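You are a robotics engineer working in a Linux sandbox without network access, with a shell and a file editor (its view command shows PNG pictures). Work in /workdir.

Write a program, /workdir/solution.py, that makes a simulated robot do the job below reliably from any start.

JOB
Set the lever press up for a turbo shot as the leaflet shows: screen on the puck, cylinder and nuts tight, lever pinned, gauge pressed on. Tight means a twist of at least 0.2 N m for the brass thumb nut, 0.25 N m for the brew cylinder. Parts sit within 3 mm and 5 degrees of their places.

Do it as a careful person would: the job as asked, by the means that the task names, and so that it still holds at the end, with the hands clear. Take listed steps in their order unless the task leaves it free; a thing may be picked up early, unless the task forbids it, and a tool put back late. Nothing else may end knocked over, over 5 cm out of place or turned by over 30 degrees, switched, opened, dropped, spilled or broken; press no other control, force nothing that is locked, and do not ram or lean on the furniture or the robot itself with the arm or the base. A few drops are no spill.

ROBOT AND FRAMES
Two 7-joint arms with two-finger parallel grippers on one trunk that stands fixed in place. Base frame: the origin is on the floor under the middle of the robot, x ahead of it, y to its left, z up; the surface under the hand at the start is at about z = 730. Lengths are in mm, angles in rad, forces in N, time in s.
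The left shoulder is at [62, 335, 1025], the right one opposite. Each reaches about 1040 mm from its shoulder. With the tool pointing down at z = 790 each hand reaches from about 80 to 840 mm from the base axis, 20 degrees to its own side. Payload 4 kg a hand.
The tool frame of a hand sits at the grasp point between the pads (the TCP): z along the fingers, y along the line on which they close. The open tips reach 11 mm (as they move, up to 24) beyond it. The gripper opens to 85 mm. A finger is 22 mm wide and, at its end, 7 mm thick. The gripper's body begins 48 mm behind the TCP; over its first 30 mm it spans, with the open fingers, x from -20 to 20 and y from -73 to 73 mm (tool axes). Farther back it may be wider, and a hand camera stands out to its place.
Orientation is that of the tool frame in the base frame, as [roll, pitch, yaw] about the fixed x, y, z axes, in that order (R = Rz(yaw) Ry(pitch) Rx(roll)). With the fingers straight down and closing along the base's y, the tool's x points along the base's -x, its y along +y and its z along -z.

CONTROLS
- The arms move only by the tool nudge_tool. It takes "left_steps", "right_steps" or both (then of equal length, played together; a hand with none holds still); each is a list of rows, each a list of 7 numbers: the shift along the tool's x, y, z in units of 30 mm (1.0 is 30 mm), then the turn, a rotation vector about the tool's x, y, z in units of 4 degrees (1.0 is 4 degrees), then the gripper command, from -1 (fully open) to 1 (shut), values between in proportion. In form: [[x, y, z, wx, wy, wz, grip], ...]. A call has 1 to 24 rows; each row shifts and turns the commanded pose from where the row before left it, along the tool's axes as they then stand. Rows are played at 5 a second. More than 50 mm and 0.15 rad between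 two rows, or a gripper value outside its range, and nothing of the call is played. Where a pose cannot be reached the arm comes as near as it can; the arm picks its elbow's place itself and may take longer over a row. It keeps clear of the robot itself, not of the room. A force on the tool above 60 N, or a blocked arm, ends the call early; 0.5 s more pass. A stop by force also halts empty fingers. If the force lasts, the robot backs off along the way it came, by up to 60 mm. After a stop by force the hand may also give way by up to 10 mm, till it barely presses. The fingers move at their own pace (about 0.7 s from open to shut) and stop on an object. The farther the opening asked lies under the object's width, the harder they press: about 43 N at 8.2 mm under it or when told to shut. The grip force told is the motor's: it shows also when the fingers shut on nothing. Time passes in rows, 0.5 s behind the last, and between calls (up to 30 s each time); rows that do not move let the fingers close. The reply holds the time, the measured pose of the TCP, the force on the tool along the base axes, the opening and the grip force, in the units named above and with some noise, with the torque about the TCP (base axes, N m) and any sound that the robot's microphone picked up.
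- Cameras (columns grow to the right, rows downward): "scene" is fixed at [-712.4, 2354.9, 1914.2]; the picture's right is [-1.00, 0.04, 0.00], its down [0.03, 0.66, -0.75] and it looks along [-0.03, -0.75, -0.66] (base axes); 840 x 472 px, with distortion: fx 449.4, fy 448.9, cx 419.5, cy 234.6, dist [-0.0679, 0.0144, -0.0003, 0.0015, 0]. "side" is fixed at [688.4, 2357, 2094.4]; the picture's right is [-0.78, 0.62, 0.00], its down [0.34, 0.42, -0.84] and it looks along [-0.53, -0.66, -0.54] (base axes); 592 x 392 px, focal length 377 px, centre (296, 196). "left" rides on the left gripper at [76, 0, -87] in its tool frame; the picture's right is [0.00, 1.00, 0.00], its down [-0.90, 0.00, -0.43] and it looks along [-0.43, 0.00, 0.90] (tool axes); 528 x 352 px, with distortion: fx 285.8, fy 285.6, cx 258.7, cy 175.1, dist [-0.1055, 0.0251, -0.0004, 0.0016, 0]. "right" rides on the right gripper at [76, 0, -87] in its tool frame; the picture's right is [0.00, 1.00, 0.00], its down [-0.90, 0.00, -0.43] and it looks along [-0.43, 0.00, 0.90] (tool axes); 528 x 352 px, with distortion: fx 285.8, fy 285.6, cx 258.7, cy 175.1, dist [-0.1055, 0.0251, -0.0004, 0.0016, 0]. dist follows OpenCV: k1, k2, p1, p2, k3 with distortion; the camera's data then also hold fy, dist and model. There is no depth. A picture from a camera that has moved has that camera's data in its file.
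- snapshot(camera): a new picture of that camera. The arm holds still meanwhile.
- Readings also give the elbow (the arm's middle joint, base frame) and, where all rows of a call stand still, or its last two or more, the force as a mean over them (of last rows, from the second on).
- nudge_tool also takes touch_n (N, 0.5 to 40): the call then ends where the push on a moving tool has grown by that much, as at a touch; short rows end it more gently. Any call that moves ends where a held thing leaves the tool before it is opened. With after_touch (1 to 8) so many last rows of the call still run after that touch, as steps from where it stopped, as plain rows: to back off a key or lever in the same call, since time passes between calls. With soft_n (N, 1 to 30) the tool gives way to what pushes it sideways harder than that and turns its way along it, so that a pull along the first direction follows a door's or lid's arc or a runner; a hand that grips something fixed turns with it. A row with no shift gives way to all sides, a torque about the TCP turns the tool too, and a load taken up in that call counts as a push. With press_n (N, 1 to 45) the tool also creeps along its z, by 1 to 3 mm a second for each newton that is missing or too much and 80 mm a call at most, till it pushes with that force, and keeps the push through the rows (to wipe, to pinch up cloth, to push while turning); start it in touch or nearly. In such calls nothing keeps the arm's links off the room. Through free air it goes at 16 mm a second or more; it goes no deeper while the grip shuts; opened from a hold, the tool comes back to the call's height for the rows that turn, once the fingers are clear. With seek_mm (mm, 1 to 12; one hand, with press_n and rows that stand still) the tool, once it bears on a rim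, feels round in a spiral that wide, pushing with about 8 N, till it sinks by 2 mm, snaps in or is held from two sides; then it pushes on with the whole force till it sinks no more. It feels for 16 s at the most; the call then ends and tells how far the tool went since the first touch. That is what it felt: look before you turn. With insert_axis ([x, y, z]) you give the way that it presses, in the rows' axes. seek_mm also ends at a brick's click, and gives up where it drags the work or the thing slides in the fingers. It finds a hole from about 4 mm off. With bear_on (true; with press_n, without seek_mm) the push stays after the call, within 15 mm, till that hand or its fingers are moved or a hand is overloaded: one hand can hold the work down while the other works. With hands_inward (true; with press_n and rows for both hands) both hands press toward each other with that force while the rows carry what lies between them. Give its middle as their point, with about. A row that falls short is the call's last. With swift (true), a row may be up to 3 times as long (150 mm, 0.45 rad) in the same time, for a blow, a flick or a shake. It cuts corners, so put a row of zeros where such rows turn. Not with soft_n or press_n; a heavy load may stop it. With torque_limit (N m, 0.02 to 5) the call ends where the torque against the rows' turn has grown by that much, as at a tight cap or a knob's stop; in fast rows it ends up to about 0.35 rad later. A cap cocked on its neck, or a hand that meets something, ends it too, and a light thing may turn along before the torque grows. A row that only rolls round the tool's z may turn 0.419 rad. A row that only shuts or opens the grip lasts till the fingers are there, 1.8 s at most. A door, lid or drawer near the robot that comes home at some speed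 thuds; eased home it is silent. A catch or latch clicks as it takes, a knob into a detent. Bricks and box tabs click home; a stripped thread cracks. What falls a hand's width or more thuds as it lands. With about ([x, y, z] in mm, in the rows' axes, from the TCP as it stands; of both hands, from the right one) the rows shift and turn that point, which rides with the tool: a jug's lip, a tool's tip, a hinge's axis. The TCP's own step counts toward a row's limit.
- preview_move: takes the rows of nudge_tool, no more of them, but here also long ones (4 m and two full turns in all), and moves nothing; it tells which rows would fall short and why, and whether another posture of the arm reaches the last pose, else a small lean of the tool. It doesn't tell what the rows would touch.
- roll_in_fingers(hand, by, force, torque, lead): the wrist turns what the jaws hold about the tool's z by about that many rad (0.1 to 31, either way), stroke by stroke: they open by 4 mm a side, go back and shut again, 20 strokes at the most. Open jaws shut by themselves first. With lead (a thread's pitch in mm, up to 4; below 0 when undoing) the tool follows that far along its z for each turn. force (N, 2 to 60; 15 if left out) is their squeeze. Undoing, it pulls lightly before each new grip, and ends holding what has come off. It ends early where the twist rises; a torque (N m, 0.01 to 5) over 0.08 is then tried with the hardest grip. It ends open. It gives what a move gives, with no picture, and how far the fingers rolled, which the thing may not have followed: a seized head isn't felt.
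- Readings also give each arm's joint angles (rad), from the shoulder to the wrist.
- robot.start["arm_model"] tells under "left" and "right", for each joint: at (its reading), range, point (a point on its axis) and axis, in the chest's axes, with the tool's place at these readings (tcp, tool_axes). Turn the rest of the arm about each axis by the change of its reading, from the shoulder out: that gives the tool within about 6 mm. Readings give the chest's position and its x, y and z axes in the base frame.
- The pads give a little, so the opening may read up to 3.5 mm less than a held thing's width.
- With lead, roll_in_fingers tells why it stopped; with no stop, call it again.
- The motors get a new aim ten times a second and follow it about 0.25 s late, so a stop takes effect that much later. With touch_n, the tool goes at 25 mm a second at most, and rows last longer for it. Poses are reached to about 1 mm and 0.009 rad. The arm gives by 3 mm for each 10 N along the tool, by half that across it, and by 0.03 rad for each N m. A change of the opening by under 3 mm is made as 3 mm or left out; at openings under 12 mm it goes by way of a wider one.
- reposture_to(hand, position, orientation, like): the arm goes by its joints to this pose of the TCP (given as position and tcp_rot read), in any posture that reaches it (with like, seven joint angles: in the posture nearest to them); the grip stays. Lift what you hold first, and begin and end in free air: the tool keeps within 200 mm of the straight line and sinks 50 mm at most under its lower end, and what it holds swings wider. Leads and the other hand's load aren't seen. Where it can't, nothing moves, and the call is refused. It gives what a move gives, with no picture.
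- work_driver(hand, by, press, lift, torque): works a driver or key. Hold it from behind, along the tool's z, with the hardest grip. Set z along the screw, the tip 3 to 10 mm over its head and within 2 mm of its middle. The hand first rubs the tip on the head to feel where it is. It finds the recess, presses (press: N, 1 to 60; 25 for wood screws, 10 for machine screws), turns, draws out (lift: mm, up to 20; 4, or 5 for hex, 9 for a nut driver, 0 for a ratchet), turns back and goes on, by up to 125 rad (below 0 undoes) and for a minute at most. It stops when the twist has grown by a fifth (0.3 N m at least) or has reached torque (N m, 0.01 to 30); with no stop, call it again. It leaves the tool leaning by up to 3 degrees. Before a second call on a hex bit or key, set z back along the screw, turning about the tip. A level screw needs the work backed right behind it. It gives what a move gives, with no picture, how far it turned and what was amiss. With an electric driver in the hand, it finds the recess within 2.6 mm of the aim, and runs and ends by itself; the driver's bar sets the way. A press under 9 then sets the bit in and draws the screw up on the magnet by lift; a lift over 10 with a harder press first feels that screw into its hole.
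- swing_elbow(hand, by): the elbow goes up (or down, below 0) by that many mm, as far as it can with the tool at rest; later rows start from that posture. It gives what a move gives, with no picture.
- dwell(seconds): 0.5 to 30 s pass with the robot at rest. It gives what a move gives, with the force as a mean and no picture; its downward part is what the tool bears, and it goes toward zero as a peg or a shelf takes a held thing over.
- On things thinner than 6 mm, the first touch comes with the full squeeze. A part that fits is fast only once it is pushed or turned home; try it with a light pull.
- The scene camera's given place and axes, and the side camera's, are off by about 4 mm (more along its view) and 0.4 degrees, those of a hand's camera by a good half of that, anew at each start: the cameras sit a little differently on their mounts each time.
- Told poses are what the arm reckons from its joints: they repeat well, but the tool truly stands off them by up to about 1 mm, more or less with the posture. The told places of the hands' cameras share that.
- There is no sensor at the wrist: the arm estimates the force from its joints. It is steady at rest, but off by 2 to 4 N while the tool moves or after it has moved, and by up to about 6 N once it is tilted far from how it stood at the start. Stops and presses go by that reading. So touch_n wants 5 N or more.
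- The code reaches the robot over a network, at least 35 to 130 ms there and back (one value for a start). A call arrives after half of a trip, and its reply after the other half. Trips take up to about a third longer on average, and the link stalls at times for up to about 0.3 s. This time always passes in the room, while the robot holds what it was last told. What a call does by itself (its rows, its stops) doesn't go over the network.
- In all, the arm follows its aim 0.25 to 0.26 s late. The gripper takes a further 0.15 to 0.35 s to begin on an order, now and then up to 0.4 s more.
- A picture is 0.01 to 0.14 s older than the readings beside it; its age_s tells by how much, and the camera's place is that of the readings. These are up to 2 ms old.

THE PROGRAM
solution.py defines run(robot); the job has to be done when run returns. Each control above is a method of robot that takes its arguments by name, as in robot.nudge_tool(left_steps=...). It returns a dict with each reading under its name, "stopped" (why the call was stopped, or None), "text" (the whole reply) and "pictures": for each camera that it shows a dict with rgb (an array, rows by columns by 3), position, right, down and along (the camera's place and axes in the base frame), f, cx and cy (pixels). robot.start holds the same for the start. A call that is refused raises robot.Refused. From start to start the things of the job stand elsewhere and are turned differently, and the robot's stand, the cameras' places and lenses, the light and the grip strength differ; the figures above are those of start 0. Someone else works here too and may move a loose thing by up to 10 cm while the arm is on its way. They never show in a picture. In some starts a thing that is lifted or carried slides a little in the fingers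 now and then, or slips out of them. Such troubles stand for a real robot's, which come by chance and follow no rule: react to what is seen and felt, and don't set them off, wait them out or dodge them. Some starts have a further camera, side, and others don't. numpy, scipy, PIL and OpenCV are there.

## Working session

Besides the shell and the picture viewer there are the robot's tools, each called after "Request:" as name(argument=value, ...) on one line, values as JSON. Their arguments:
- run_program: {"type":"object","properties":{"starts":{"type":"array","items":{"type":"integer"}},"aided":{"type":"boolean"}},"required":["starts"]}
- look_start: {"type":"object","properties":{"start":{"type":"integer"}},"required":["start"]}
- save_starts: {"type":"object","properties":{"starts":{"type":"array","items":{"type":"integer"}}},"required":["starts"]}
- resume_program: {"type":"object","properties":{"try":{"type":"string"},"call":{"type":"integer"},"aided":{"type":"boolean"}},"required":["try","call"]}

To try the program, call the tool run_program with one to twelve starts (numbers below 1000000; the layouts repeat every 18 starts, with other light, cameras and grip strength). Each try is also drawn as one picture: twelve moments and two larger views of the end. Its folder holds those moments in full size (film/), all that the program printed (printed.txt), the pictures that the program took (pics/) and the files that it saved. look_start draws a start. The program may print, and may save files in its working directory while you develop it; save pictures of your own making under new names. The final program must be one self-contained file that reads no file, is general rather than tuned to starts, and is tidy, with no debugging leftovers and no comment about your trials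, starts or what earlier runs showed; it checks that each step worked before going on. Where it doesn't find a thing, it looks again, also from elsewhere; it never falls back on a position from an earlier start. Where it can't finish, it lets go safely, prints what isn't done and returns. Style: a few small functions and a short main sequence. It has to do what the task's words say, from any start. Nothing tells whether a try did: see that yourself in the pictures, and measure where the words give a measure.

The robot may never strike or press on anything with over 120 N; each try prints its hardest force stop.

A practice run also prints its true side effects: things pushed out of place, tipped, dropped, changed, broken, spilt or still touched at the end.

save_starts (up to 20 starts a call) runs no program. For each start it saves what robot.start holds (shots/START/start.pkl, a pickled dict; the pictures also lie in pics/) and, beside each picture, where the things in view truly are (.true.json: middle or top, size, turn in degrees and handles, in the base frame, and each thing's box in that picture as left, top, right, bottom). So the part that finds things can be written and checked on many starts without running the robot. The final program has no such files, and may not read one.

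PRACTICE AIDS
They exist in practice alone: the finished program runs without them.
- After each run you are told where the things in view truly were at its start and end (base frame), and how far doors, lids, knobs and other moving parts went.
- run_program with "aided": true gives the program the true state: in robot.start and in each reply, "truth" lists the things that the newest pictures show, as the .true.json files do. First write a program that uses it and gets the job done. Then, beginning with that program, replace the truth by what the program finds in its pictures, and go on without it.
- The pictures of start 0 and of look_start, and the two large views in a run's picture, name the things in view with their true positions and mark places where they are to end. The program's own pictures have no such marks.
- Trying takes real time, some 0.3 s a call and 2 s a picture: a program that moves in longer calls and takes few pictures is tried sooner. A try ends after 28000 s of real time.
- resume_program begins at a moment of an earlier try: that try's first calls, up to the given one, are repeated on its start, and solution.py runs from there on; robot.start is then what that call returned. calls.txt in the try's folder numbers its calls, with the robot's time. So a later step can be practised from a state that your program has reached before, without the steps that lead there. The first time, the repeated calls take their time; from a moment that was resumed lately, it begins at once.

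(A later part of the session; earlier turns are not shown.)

View /workdir/v/a.png

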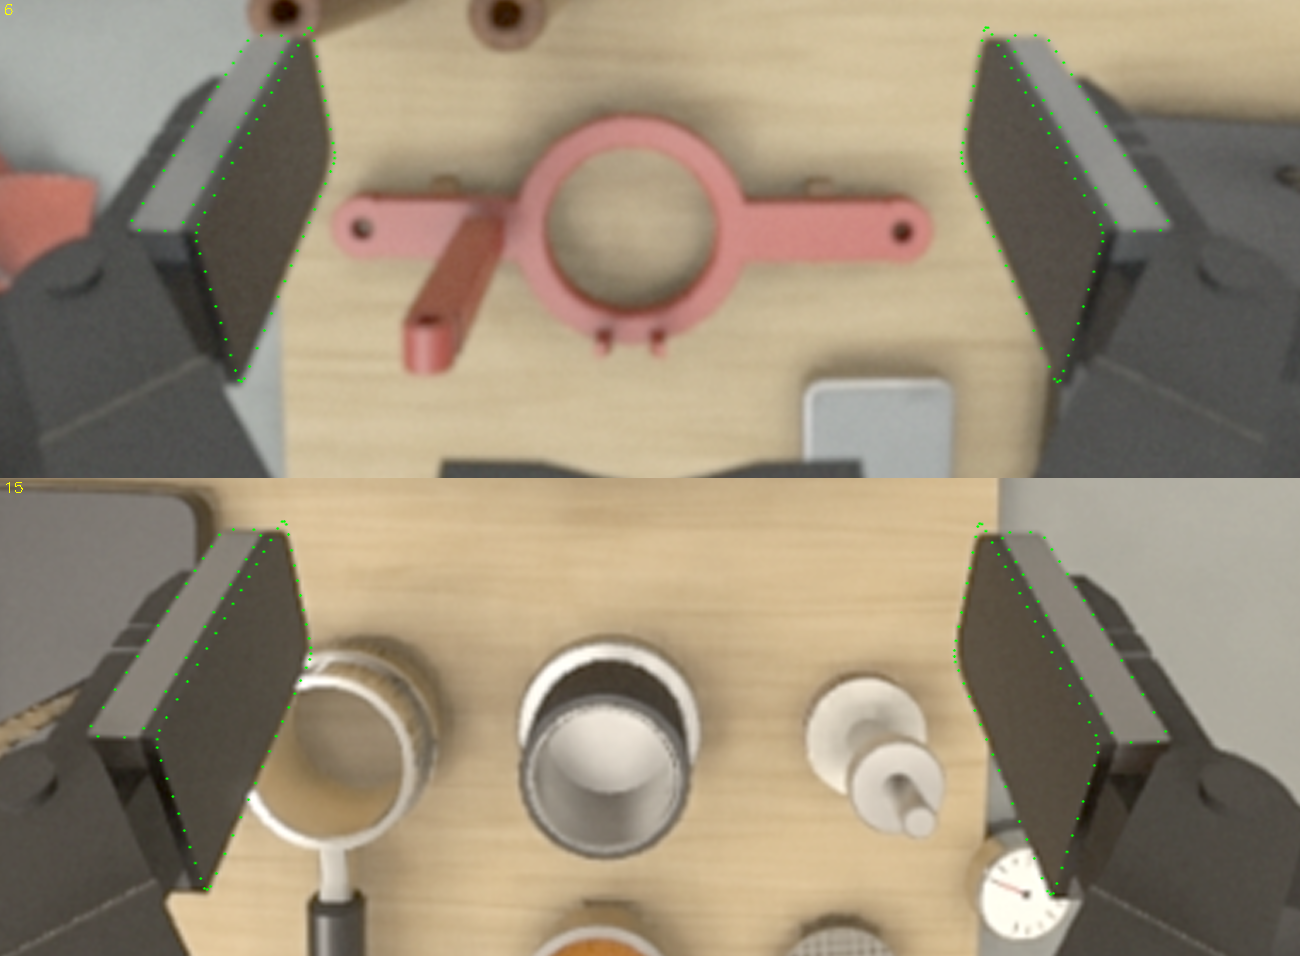

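```bash
cd /workdir; ls; ls src dev; wc -l src/*.py dev/*.py
```

```text
dev
pics
runs
shots
solution.py
src
start0
v
dev:
__pycache__
aid.py
an1.py
an2.py
an3.py
an4.py
an5.py
arm0.py
b_solid_old.py
bundle.py
cam.py
camstats.py
data.py
dims.py
dry.py
geo.py
lib0.py
load.py
m2.pkl
models0.py
mont.py
truth_table.py

src:
__pycache__
a_base.py
b_solid.py
c_parts.py
d_hand.py
e_cell.py
f_grasps.py
g_view.py
   73 src/a_base.py
  128 src/b_solid.py
   56 src/c_parts.py
  137 src/d_hand.py
   70 src/e_cell.py
   80 src/f_grasps.py
  157 src/g_view.py
  119 dev/aid.py
   17 dev/an1.py
    9 dev/an2.py
   12 dev/an3.py
   22 dev/an4.py
   19 dev/an5.py
   54 dev/arm0.py
  114 dev/b_solid_old.py
  104 dev/bundle.py
   24 dev/cam.py
    8 dev/camstats.py
   51 dev/data.py
   43 dev/dims.py
   23 dev/dry.py
   52 dev/geo.py
   53 dev/lib0.py
    4 dev/load.py
   38 dev/models0.py
   17 dev/mont.py
   10 dev/truth_table.py
 1494 total
```

```bash
cd /workdir; cat src/a_base.py src/b_solid.py src/c_parts.py
```

```text
import collections
import functools
import itertools

import cv2
import numpy as np
from scipy.spatial.transform import Rotation


# ---------------------------------------------------------------- poses (4 x 4, mm)

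def at(x=0.0, y=0.0, z=0.0):
    pose = np.eye(4)
    pose[:3, 3] = x, y, z
    return pose


def spun(rotvec):
    pose = np.eye(4)
    pose[:3, :3] = cv2.Rodrigues(np.asarray(rotvec, float))[0]
    return pose


def rx(deg):
    return spun([np.radians(deg), 0, 0])


def ry(deg):
    return spun([0, np.radians(deg), 0])


def rz(deg):
    return spun([0, 0, np.radians(deg)])


def inv(pose):
    return np.linalg.inv(pose)


def apply(pose, points):
    return points @ pose[:3, :3].T + pose[:3, 3]


def unit(v):
    return v / np.maximum(np.linalg.norm(v, axis=-1, keepdims=True), 1e-9)


def rotvec(pose):
    return Rotation.from_matrix(pose[:3, :3]).as_rotvec()


def gap(a, b):
    """Distance (mm) and angle (degrees) between two poses."""
    return np.linalg.norm(a[:3, 3] - b[:3, 3]), np.degrees(np.linalg.norm(rotvec(inv(a) @ b)))


def between(a, b, share, extra_turns=0):
    """The pose part way from a to b, with whole turns about the vertical added."""
    pose = rz(360 * extra_turns * share) @ a @ spun(rotvec(inv(a) @ b) * share)
    pose[:3, 3] = a[:3, 3] + share * (b[:3, 3] - a[:3, 3])
    return pose


def raised(pose, mm):
    return at(z=mm) @ pose


def heading(pose):
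    return np.degrees(np.arctan2(pose[1, 0], pose[0, 0]))


def tilt(pose):
    return np.degrees(np.arccos(np.clip(pose[2, 2], -1, 1)))


# ---------------------------------------------------------------- solids

class Solid:
    """An upright prism over a rounded rectangle or a circle, perhaps bored or tapered."""

    def __init__(self, paint, half, corner, lo, hi, frame=None, bore=0.0, taper=0.0, edges="lsh"):
        self.paint, self.corner, self.lo, self.hi = paint, corner, lo, hi
        self.core = np.array(half, float) - corner
        self.frame = np.eye(4) if frame is None else frame
        self.local = inv(self.frame)
        self.bore, self.taper, self.edges = bore, taper, edges
        self.rim, self.outward = self.perimeter()

    def perimeter(self, spacing=2.5):
        points, normals = [], []
        arc = int(np.ceil(max(self.corner * np.pi / 2 / spacing, 3) - 0.3)) if self.corner else 0
        for quarter in range(4):
            turn = rz(90 * quarter)[:2, :2]
            a, b = self.core if quarter % 2 == 0 else self.core[::-1]
            side = int(np.ceil(2 * b / spacing - 0.3))
            for share in (np.arange(side) + 0.5) / max(side, 1):
                points.append(turn @ [a + self.corner, b * (2 * share - 1)])
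                normals.append(turn[:, 0])
            for angle in (np.arange(arc) + 0.5) / max(arc, 1) * np.pi / 2:
                normals.append(turn @ [np.cos(angle), np.sin(angle)])
                points.append(turn @ [a, b] + self.corner * normals[-1])
        return np.array(points), np.array(normals)

    def ring(self, z):
        flat = self.rim + self.outward * self.taper * (z - self.lo)
        return np.c_[flat, np.full(len(flat), z)]

    def distance(self, points):
        p = apply(self.local, points)
        u, v = np.abs(p[..., 0]) - self.core[0], np.abs(p[..., 1]) - self.core[1]
        across = np.hypot(np.maximum(u, 0), np.maximum(v, 0)) + np.minimum(np.maximum(u, v), 0)
        across -= self.corner + self.taper * (np.clip(p[..., 2], self.lo, self.hi) - self.lo)
        if self.bore:
            across = np.maximum(across, self.bore - np.hypot(p[..., 0], p[..., 1]))
        along = np.maximum(self.lo - p[..., 2], p[..., 2] - self.hi)
        outside = np.hypot(np.maximum(across, 0), np.maximum(along, 0))
        return outside + np.minimum(np.maximum(across, along), 0)

    def depth_crossed(self, points, eye):
        """How far the line of sight from each point to the eye runs inside the solid."""
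        p = apply(self.local, points)
        way = apply(self.local, eye) - p + 1e-7
        half = self.core + self.corner - 0.1
        a, b = ([*-half, self.lo + 0.1] - p) / way, ([*half, self.hi - 0.1] - p) / way
        flat = (way[:, :2] ** 2).sum(axis=1)
        nearest = -(p[:, :2] * way[:, :2]).sum(axis=1) / flat
        miss = ((p[:, :2] + nearest[:, None] * way[:, :2]) ** 2).sum(axis=1)
        outer, inner = (np.sqrt(np.maximum(radius**2 - miss, 0) / flat)
                        for radius in (np.hypot(*self.core) + self.corner - 0.1, self.bore * 1.02))
        enter = np.maximum(np.minimum(a, b).max(axis=1).clip(0), nearest - outer)
        leave = np.minimum(np.maximum(a, b).min(axis=1).clip(None, 1), nearest + outer)
        hollow = np.minimum(leave, nearest + inner) - np.maximum(enter, nearest - inner)
        return (leave - enter - hollow.clip(0)) * np.linalg.norm(way, axis=1)

    def outline(self, eye):
        """Points and directions of the low rim (l), sides (s), high rim (h) and bore, seen from eye."""
        eye = apply(self.local, eye)
        around = np.c_[-self.outward[:, 1], self.outward[:, 0], np.zeros(len(self.rim))]
        points, tangents = [np.zeros((0, 3))], [np.zeros((0, 3))]
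        for mark, z in (("l", self.lo), ("h", self.hi)):
            if mark in self.edges:
                points.append(self.ring(z))
                tangents.append(around)
            if self.bore and mark.upper() in self.edges:
                some = slice(None, None, 1 if self.bore > 10 else 2)
                points.append(np.c_[self.outward * self.bore, np.full(len(around), z)][some])
                tangents.append(around[some])
        if "s" in self.edges:
            count = int(np.ceil((self.hi - self.lo) / 2.5 - 0.3)) or 1
            z = self.lo + (self.hi - self.lo) * (np.arange(count) + 0.5) / count
            radius = self.corner + self.taper * (z - self.lo)
            radius_at_eye = self.corner + self.taper * (eye[2] - self.lo)
            for signs, turn in itertools.product(((1, 1), (1, -1), (-1, 1), (-1, -1)), (1, -1)):
                to_eye = eye[:2] - self.core * signs
                cosine = radius_at_eye / max(np.linalg.norm(to_eye), 1e-6)
                angle = np.arctan2(to_eye[1], to_eye[0]) + turn * np.arccos(np.clip(cosine, -1, 1))
                normal = np.array([np.cos(angle), np.sin(angle)])
                if abs(cosine) < 0.95 and (normal * signs >= 0).all():
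                    points.append(np.c_[self.core * signs + radius[:, None] * normal, z])
                    tangents.append(np.tile([*(normal * self.taper), 1], (count, 1)))
        return apply(self.frame, np.vstack(points)), np.vstack(tangents) @ self.frame[:3, :3].T

    def skin(self, spacing):
        """Evenly spread points of the surface, with their normals."""
        step = max(1, round(spacing / 2.5))
        rings = max(1, round((self.hi - self.lo) / spacing))
        walls = [self.lo + (self.hi - self.lo) * (i + 0.5) / rings for i in range(rings)]
        sideways = np.c_[self.outward, np.zeros(len(self.rim))]
        points = [self.ring(z)[i % step::step] for i, z in enumerate(walls)]
        normals = [sideways[i % step::step] for i in range(rings)]
        for z, up in ((self.lo, -1), (self.hi, 1)):
            half = self.core + self.corner + self.taper * (z - self.lo)
            counts = np.maximum(np.round(2 * half / spacing), 1).astype(int)
            axes = [h * ((np.arange(n) + 0.5) / n * 2 - 1) for h, n in zip(half, counts)]
            grid = np.array([(x, y, z) for x in axes[0] for y in axes[1]])
            grid = grid[self.distance(apply(self.frame, grid)) < 1e-6]
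            points.append(grid)
            normals.append(np.tile([0, 0, up], (len(grid), 1)))
        return apply(self.frame, np.vstack(points)), np.vstack(normals) @ self.frame[:3, :3].T


def disc(paint, radius, lo, hi, frame=None, **more):
    return Solid(paint, (radius, radius), radius, lo, hi, frame, **more)


def block(paint, xs, ys, zs, corner=0.0, **more):
    half = (xs[1] - xs[0]) / 2, (ys[1] - ys[0]) / 2
    return Solid(paint, half, corner, *zs, at(sum(xs) / 2, sum(ys) / 2), **more)


def distance(solids, points):
    return np.min([solid.distance(points) for solid in solids], axis=0)


def hidden(solids, points, eye):
    """Which points have one of the solids between them and the eye."""
    blocked = np.zeros(len(points), bool)
    for solid in solids:
        if solid.paint != "glass":
            blocked |= solid.depth_crossed(points, eye) > 0.2
    return blocked


# ---------------------------------------------------------------- the parts
# Every part's frame has x to the right, y to the back and z up, as it sits in the finished press.

ALONG_X, ALONG_Y = ry(90), rx(-90)
SIDES = (-1, 1)
ROD_X, ROD_TOP, POST_X, HINGE_Z = 100, 163, -54, 106

SHAPES = {
    "base": [block("black", (-120, 120), (-78.5, 61.5), (7, 24), 12)]
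    + [disc("steel", 3.7, 24, ROD_TOP, at(ROD_X * k), edges="sh") for k in SIDES],
    "scale": [block("steel", (-29, 29), (-50, 50), (0, 13.6), 7.3),
              block("grey", (-27, 27), (-22.9, 47.5), (13.6, 15), 5, edges="h"),
              block("black", (-25, 25), (-44.2, -28.2), (13.6, 13.8), edges="h")],
    "glass": [disc("glass", 22, 0, 20, taper=0.25, edges="ls"),
              disc("glass", 27, 20, 62, taper=-0.07, edges="sh")],
    "pillar": [disc("walnut", 10.7, 0, 110, bore=4.5, edges="lshLH")],
    "bridge": [disc("red", 42.7, 0, 12, bore=31.25, edges="lshH"),
               block("red", (POST_X - 7.7, POST_X + 7.7), (-6.25, 6.25), (12, 101), edges="s"),
               disc("red", 7.3, -6.25, 6.25, at(POST_X, 0, HINGE_Z) @ ALONG_Y, bore=3.5, edges="lshLH")]
    + [block("red", sorted((35 * k, 94 * k)), (-10.8, 10.8), (0, 12), edges="lh") for k in SIDES]
    + [disc("red", 11.9, 0, 12, at(ROD_X * k), bore=4.55, edges="lshH") for k in SIDES]
    + [block("red", sorted((6.7 * k, 12.9 * k)), (-41, -36), (12, 22.6), edges="sh") for k in SIDES],
    "nut": [disc("brass", 13.5, 0, 14, bore=4.1, edges="lshLH")],
    "portafilter": [disc("steel", 30, 0, 20, bore=27, edges="ls"), disc("steel", 34, 20, 23, bore=27),
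                    disc("steel", 31.5, 23, 44, bore=27.5, edges="shH"),
                    block("steel", (-5, 5), (-55, -31), (26, 36), edges="lh"),
                    disc("black", 10.5, -107, -55, at(z=31) @ ALONG_Y),
                    disc("orange", 10.5, -141, -109, at(z=31) @ ALONG_Y)],
    "basket": [disc("steel", 27, 0, 22, edges="ls"), disc("steel", 29.7, 22, 23.5, bore=25.6, edges="lshH")],
    "screen": [disc("grey", 24.5, 0, 2)],
    "cylinder": [disc("steel", 34.5, 0, 12), disc("black", 28.6, 12, 56, bore=22.7, edges="lshH")],
    "piston": [disc("cream", 21.8, 0, 14), disc("steel", 7.8, 14, 51.4, edges="s"),
               disc("steel", 15.3, 51.4, 59.2), disc("steel", 5, 59.2, 86, edges="sh")],
    "lever": [block("steel", (85, 99), (-11, 11), (-7, 7)), disc("walnut", 10.8, 99, 201, ALONG_X)]
    + [block("steel", (6, 85), sorted((7.7 * k, 11 * k)), (-7, 7), edges="lh") for k in SIDES]
    + [disc("steel", 7.3, *sorted((7.7 * k, 11 * k)), ALONG_Y, bore=3.3, edges="lshLH") for k in SIDES],
    "pin": [disc("brass", 7.8, -21, -7, ALONG_Y), disc("steel", 2.9, -7, 21, ALONG_Y, edges="sh")],
    "gauge": [disc("brass", 8.75, 0, 9, edges="ls"), disc("steel", 19.5, 9, 22)],
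    "board": [block("wood", (-420, 420), (-160, 160), (-10, 0), 12, edges="h")],
    "leaflet": [Solid("paper", (260, 40), 0, 0, 330, rx(-31) @ at(0, 40), edges="")],
}


class Part:
    def __init__(self, kind, pose=None):
        self.kind, self.pose, self.solids = kind, pose, SHAPES[kind]
        self.points = np.vstack([solid.skin(5)[0] for solid in self.solids])
        self.box = self.points.min(axis=0) - 3, self.points.max(axis=0) + 3

    def clearance(self, points, enough):
        """The least distance of these points from the part, if that is under enough."""
        p = apply(inv(self.pose), points)
        p = p[((p > self.box[0] - enough) & (p < self.box[1] + enough)).all(axis=1)]
        return min(distance(self.solids, p).min(), enough) if len(p) else enough
```

```bash
cd /workdir; cat src/d_hand.py src/e_cell.py src/f_grasps.py
```

```text
# ---------------------------------------------------------------- the arms

DOWN = ry(180)
TABLE_Z = 730


class Trouble(Exception):
    """A step did not work out."""


def tip(width):
    """How far the fingertips reach beyond the TCP."""
    return np.interp(width, [0, 15, 30, 45, 58, 72, 85], [23.9, 24.2, 23.5, 21.7, 19.2, 15.4, 10.6])


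def fingers(width):
    end, y, solids = tip(width), width / 2, []
    for k in SIDES:
        solids += [block("hand", (-11, 11), sorted((k * y, k * (y + 7))), (end - 38, end)),
                   block("hand", (-8, 8), sorted((k * (y + 7), k * (y + 14))), (end - 38, end - 4)),
                   block("hand", (-19.5, 19.5), sorted((k * (y + 2), k * (y + 31))), (end - 62, end - 35))]
    return solids


WRIST = [block("hand", (-21, 21), (-73, 73), (-95, -48)), disc("hand", 42, -150, -88),
         block("hand", (-59, -30), (-18, 18), (-124, -78)), block("hand", (30, 102), (-18, 18), (-138, -76)),
         block("hand", (33, 77), (-52, 52), (-164, -136)), disc("hand", 52, -350, -150)]
WRIST_POINTS = np.vstack([solid.skin(10 if solid.lo > -200 else 20)[0] for solid in WRIST])


@functools.cache
def finger_points(width):
    return np.vstack([solid.skin(5)[0] for solid in fingers(width)])


def signed_angle(a, b, axis):
    return np.arctan2(np.cross(a, b) @ axis, a @ b)


class Hand:
    """One arm: its readings, the pose it was last sent to, and what it holds."""

    def __init__(self, robot, side):
        self.robot, self.side, self.sign = robot, side, 1 if side == "left" else -1
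        self.reading = robot.start
        model = robot.start["arm_model"][side]
        joints = np.array(model["point"])
        self.shoulder = np.array([*joints[0, :2], joints[1, 2]]) + robot.start["chest position"]
        self.links = np.linalg.norm(np.diff([*joints[1::2], model["tcp"]], axis=0), axis=1)
        self.aim, self.width = self.pose, 85.0
        self.load = self.hold = None
        self.mount = MOUNT

    def __getitem__(self, name):
        return np.array(self.reading[f"{self.side}_{name}"])

    @property
    def pose(self):
        pose = at(*self["position"])
        pose[:3, :3] = Rotation.from_euler("xyz", self["tcp_rot"]).as_matrix()
        return pose

    def posture(self, pose):
        """The wrist's distance from the shoulder, and the elbow-up joint angles for a tool pose."""
        upper, fore, last = self.links
        wrist = pose[:3, 3] - last * pose[:3, 2] - self.shoulder
        span = np.linalg.norm(wrist)
        d = np.clip(span, abs(upper - fore) + 1, upper + fore - 1)
        turn = np.arctan2(wrist[1], wrist[0])
        lift = np.arccos(wrist[2] / span) - np.arccos((upper**2 + d**2 - fore**2) / (2 * upper * d))
        bend = np.pi - np.arccos((upper**2 + fore**2 - d**2) / (2 * upper * fore))
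        arm = spun([0, 0, turn]) @ spun([0, lift + bend, 0])
        hinge = unit(np.cross(arm[:3, 2], pose[:3, 2]))
        return span, np.array([-self.sign * turn, lift, 0, bend,
                               self.sign * signed_angle(arm[:3, 1], hinge, arm[:3, 2]),
                               np.arccos(np.clip(arm[:3, 2] @ pose[:3, 2], -1, 1)),
                               self.sign * signed_angle(-hinge, pose[:3, 1], pose[:3, 2])])

    def ease(self, pose):
        """How comfortably the arm reaches a pose: 1 or more is easy, below 0 is out of reach."""
        span, q = self.posture(pose)
        return min((722 - span) / 40, (span - 246) / 30, (1.98 - q[5]) / 0.2, (q[5] - 0.08) / 0.15,
                   (2.95 - abs(q[6])) / 0.5, (2.2 - abs(q[4])) / 0.4, (2.4 - abs(q[0])) / 0.4)

    def call(self, control, **arguments):
        self.reading = getattr(self.robot, control)(**arguments)
        return self.reading["stopped"]

    def follow(self, poses, widths=None, **options):
        """Sends the tool through the poses, a row each; returns why it was stopped, or None."""
        steps = list(zip(poses, widths or [self.width] * len(poses)))
        for first in range(0, len(steps), 24):
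            rows = []
            for pose, self.width in steps[first:first + 24]:
                step, self.aim = inv(self.aim) @ pose, pose
                rows.append([*map(float, step[:3, 3] / 30), *map(float, np.degrees(rotvec(step)) / 4),
                             float(np.clip(1 - 2 * self.width / 85, -1, 1))])
            stopped = self.call("nudge_tool", **{f"{self.side}_steps": rows}, **options)
            led = stopped or "press_n" in options or "soft_n" in options or gap(self.aim, self.pose)[0] > 12
            self.aim = between(self.aim, self.pose, 1 if led else 0.5)
            if stopped:
                return stopped
        return None

    def slide(self, goal, pace=25, **options):
        return self.follow(line(self.aim, goal, pace), **options)

    def grip(self, width):
        self.follow([self.aim], [width])
        return float(self["opening"])

    def reposture(self, pose):
        self.call("reposture_to", hand=self.side, position=pose[:3, 3].tolist(),
                  orientation=Rotation.from_matrix(pose[:3, :3]).as_euler("xyz").tolist(),
                  like=self.posture(pose)[1].tolist())
        self.aim = self.pose

    def route(self, a, b, pace):
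        """The straight way between two poses on which the wrist stays within its range, or None."""
        for extra_turns in (0, 1, -1):
            poses = line(a, b, pace, extra_turns)
            rolls = [self.posture(pose)[1][6] for pose in [a] + poses]
            if np.abs(np.diff(rolls)).max() < 1:
                return poses if min(map(self.ease, poses)) >= min(self.ease(a), self.ease(b), 0) - 1e-6 else None
        return None


def line(a, b, pace, extra_turns=0):
    """Poses from a to b, at most pace mm and 8 degrees apart."""
    turned = rotvec(b @ inv(a))
    degrees = np.degrees(np.linalg.norm(turned + [0, 0, 2 * np.pi * extra_turns]))
    if extra_turns:
        degrees += np.degrees(np.linalg.norm(turned[:2]))
    count = int(max(gap(a, b)[0] / pace, degrees / 8)) + 1
    return [between(a, b, (i + 1) / count, extra_turns) for i in range(count)]


# ---------------------------------------------------------------- moving among the parts

class Cell:
    """The robot's two hands and all that is known of the things around them."""

    def __init__(self, robot):
        self.robot = robot
        self.hands = [Hand(robot, "left"), Hand(robot, "right")]
        self.parts = []

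    def other(self, hand):
        return self.hands[hand is self.hands[0]]

    def clearance(self, hand, poses, width=None, ignore=(), load=None, enough=25.0):
        """The room left around the hand, and a load given as (part, hold), at these tool poses."""
        own = [finger_points(round(float(hand["opening"]) if width is None else width)), WRIST_POINTS]
        if load:
            own.append(apply(load[1], load[0].points))
        own = np.vstack(own)
        points = np.vstack([apply(pose, own) for pose in poses])
        room = min(points[:, 2].min() - TABLE_Z, enough)
        other = self.other(hand)
        near = apply(inv(other.pose), points)
        near = near[np.hypot(near[:, 0], near[:, 1]) < 140]
        if len(near):
            room = min(room, distance(WRIST + fingers(float(other["opening"])), near).min() - 3)
        points = points[points[:, 2] < TABLE_Z + 340]
        for part in self.parts:
            if part.pose is not None and part is not hand.load and part not in ignore:
                room = min(room, part.clearance(points, enough))
        return room

    def way(self, hand, goal, pace):
        """A way to the goal that keeps clear of everything, low where it can be."""
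        start, load = hand.aim, hand.load and (hand.load, hand.hold)
        rooms = [self.clearance(hand, [pose], load=load) for pose in (start, goal)]
        if rooms[1] < 0.5:
            raise Trouble(f"the {hand.side} hand has no room at its goal")
        need = min(15, min(rooms) - 1.5)
        random = np.random.default_rng(0)
        detours = [[start, goal]]
        for rise in range(0, 330, 40):
            z = max(start[2, 3], goal[2, 3]) + rise
            detours.append([start, raised(start, z - start[2, 3]), raised(goal, z - goal[2, 3]), goal])
        for _ in range(60):
            z = max(start[2, 3], goal[2, 3]) + random.uniform(0, 250)
            middle = at(*random.uniform((300, -250), (520, 250)) + [0, 150 * hand.sign], z)
            middle = middle @ rz(random.uniform(0, 360)) @ DOWN
            ends = [raised(pose, (z - pose[2, 3]) * random.uniform(0, 1)) for pose in (start, goal)]
            detours.append([start, ends[0], middle, ends[1], goal])
        for corners in detours:
            if min(map(hand.ease, corners[1:-1]), default=0) < 0:
                continue
            legs = [hand.route(a, b, pace) for a, b in itertools.pairwise(corners) if max(gap(a, b)) > 1e-3]
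            if all(legs):
                checks = [between(a, b, share) for a, b in itertools.pairwise(sum(legs, [start]))
                          for share in (0.5, 1)]
                if all(self.clearance(hand, checks[i::4] or [goal], load=load) >= need for i in range(4)):
                    return sum((leg + leg[-1:] for leg in legs), [])[:-1]
        raise Trouble(f"the {hand.side} hand finds no free way")

    def travel(self, hand, goal):
        stopped = hand.follow(self.way(hand, goal, 32 if hand.load else 45))
        if stopped or gap(hand.pose, goal)[0] > 5:
            raise Trouble(f"the {hand.side} hand did not arrive ({stopped})")

    def park(self, hand):
        self.travel(hand, at(330, 560 * hand.sign, 1080) @ rz(180) @ DOWN)


# ---------------------------------------------------------------- choosing a hand and a grasp

Grasp = collections.namedtuple("Grasp", "pose width opening cost")
Plan = collections.namedtuple("Plan", "cost hand grasp taken placed")

SPINS = [rz(angle) for angle in range(0, 360, 15)]
ALIKE = {"pillar": SPINS + [at(z=110) @ rx(180) @ spin for spin in SPINS],
         "nut": SPINS + [at(z=14) @ rx(180) @ spin for spin in SPINS],
         "screen": SPINS + [at(z=2) @ rx(180) @ spin for spin in SPINS],
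         "glass": SPINS, "basket": SPINS, "cylinder": SPINS, "piston": SPINS,
         "pin": [ry(angle) for angle in range(0, 360, 15)], "lever": [at(), rx(180)]}


def grasps(point, depth, width, turns=(0,), leans=(0,), spare=14, cost=0.0):
    """Grasps with the fingertips some way past a point, leaning about the line on which they close."""
    return [Grasp(at(*point) @ rz(turn) @ ry(lean) @ DOWN @ at(z=depth - tip(width)),
                  width, min(width + spare, 85), cost + abs(lean) / 60)
            for turn in turns for lean in leans]


LEANS, SLIGHT, ACROSS = (0, 15, -15, 30, -30), (0, 8, -8, 16, -16), (90, -90)
GRASPS = {
    "scale": grasps((0, 0, 12), 8, 58, ACROSS, LEANS),
    "glass": grasps((0, 0, 40), 18, 53, leans=LEANS),
    "pillar": grasps((0, 0, 96), 18, 21, leans=LEANS, spare=16),
    "bridge": grasps((POST_X, 0, 98), 18, 16, ACROSS, LEANS, spare=16),
    "nut": grasps((0, 0, 7), 5, 27.5),
    "portafilter": grasps((0, -68, 31), 16, 21, ACROSS, LEANS),
    "basket": grasps((0, 0, 22), 9, 59.3, leans=SLIGHT, spare=12),
    "screen": grasps((0, 0, 1), 4, 49, leans=SLIGHT, spare=12),
    "cylinder": grasps((0, 0, 48), 16, 57.4, leans=SLIGHT, spare=12),
    "piston": grasps((0, 0, 76), 15, 10, spare=16),
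    "lever": grasps((90, 0, 0), 9, 22, (0, 180), LEANS),
    "pin": grasps((0, -18, 0), 6, 15.6, ACROSS, (0,)),
    "gauge": grasps((0, 0, 16), 9, 39, range(0, 360, 15)),
}


def awkwardness(hand, poses):
    """How hard a run of tool poses is on the arm, or None if it cannot do them."""
    if max(tilt(pose @ DOWN) for pose in poses) > 100:
        return None
    ease = min(map(hand.ease, poses))
    rolls = np.array([hand.posture(pose)[1][6] for pose in poses])
    if ease < 0 or np.abs(np.diff(rolls)).max() > 2:
        return None
    return 2 * max(1 - ease, 0) + 0.15 * abs(rolls.mean()) + tilt(poses[0] @ DOWN) / 90


def best_pose(cell, hand, part, grasp, choices, limit, **room):
    """Of several runs of poses for a part, the one that suits this hand and grasp best, with its cost."""
    runs = [[pose @ grasp.pose for pose in poses] for poses in choices]
    runs = [[*poses, poses[0] @ at(z=-30)] for poses in runs]
    rated = [(awkwardness(hand, poses), i) for i, poses in enumerate(runs)]
    best = limit, None
    for cost, i in sorted(pair for pair in rated if pair[0] is not None):
        if cost >= best[0]:
            break
        clear = cell.clearance(hand, runs[i], grasp.opening, ignore=[part], enough=8, **room)
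        if clear > 0.5 and cost + (8 - clear) / 3 < best[0]:
            best = cost + (8 - clear) / 3, choices[i][0]
    return best


def choose(cell, part, places, hands=None, styles=None):
    """The best way to take a part and bring it through its places, of which the last-reached comes first."""
    alike = ALIKE.get(part.kind, [at()])
    best = Plan(np.inf, None, None, None, None)
    for grasp in sorted(styles or GRASPS[part.kind], key=lambda grasp: grasp.cost):
        for hand in hands or cell.hands:
            cost = grasp.cost
            extra, taken = best_pose(cell, hand, part, grasp, [[part.pose @ s] for s in alike], best.cost - cost)
            if taken is not None:
                choices = [[place @ s for place in places] for s in alike]
                more, placed = best_pose(cell, hand, part, grasp, choices, best.cost - cost - extra)
                if placed is not None:
                    best = Plan(cost + extra + more, hand, grasp, taken, placed)
    return best if best.hand else None
```

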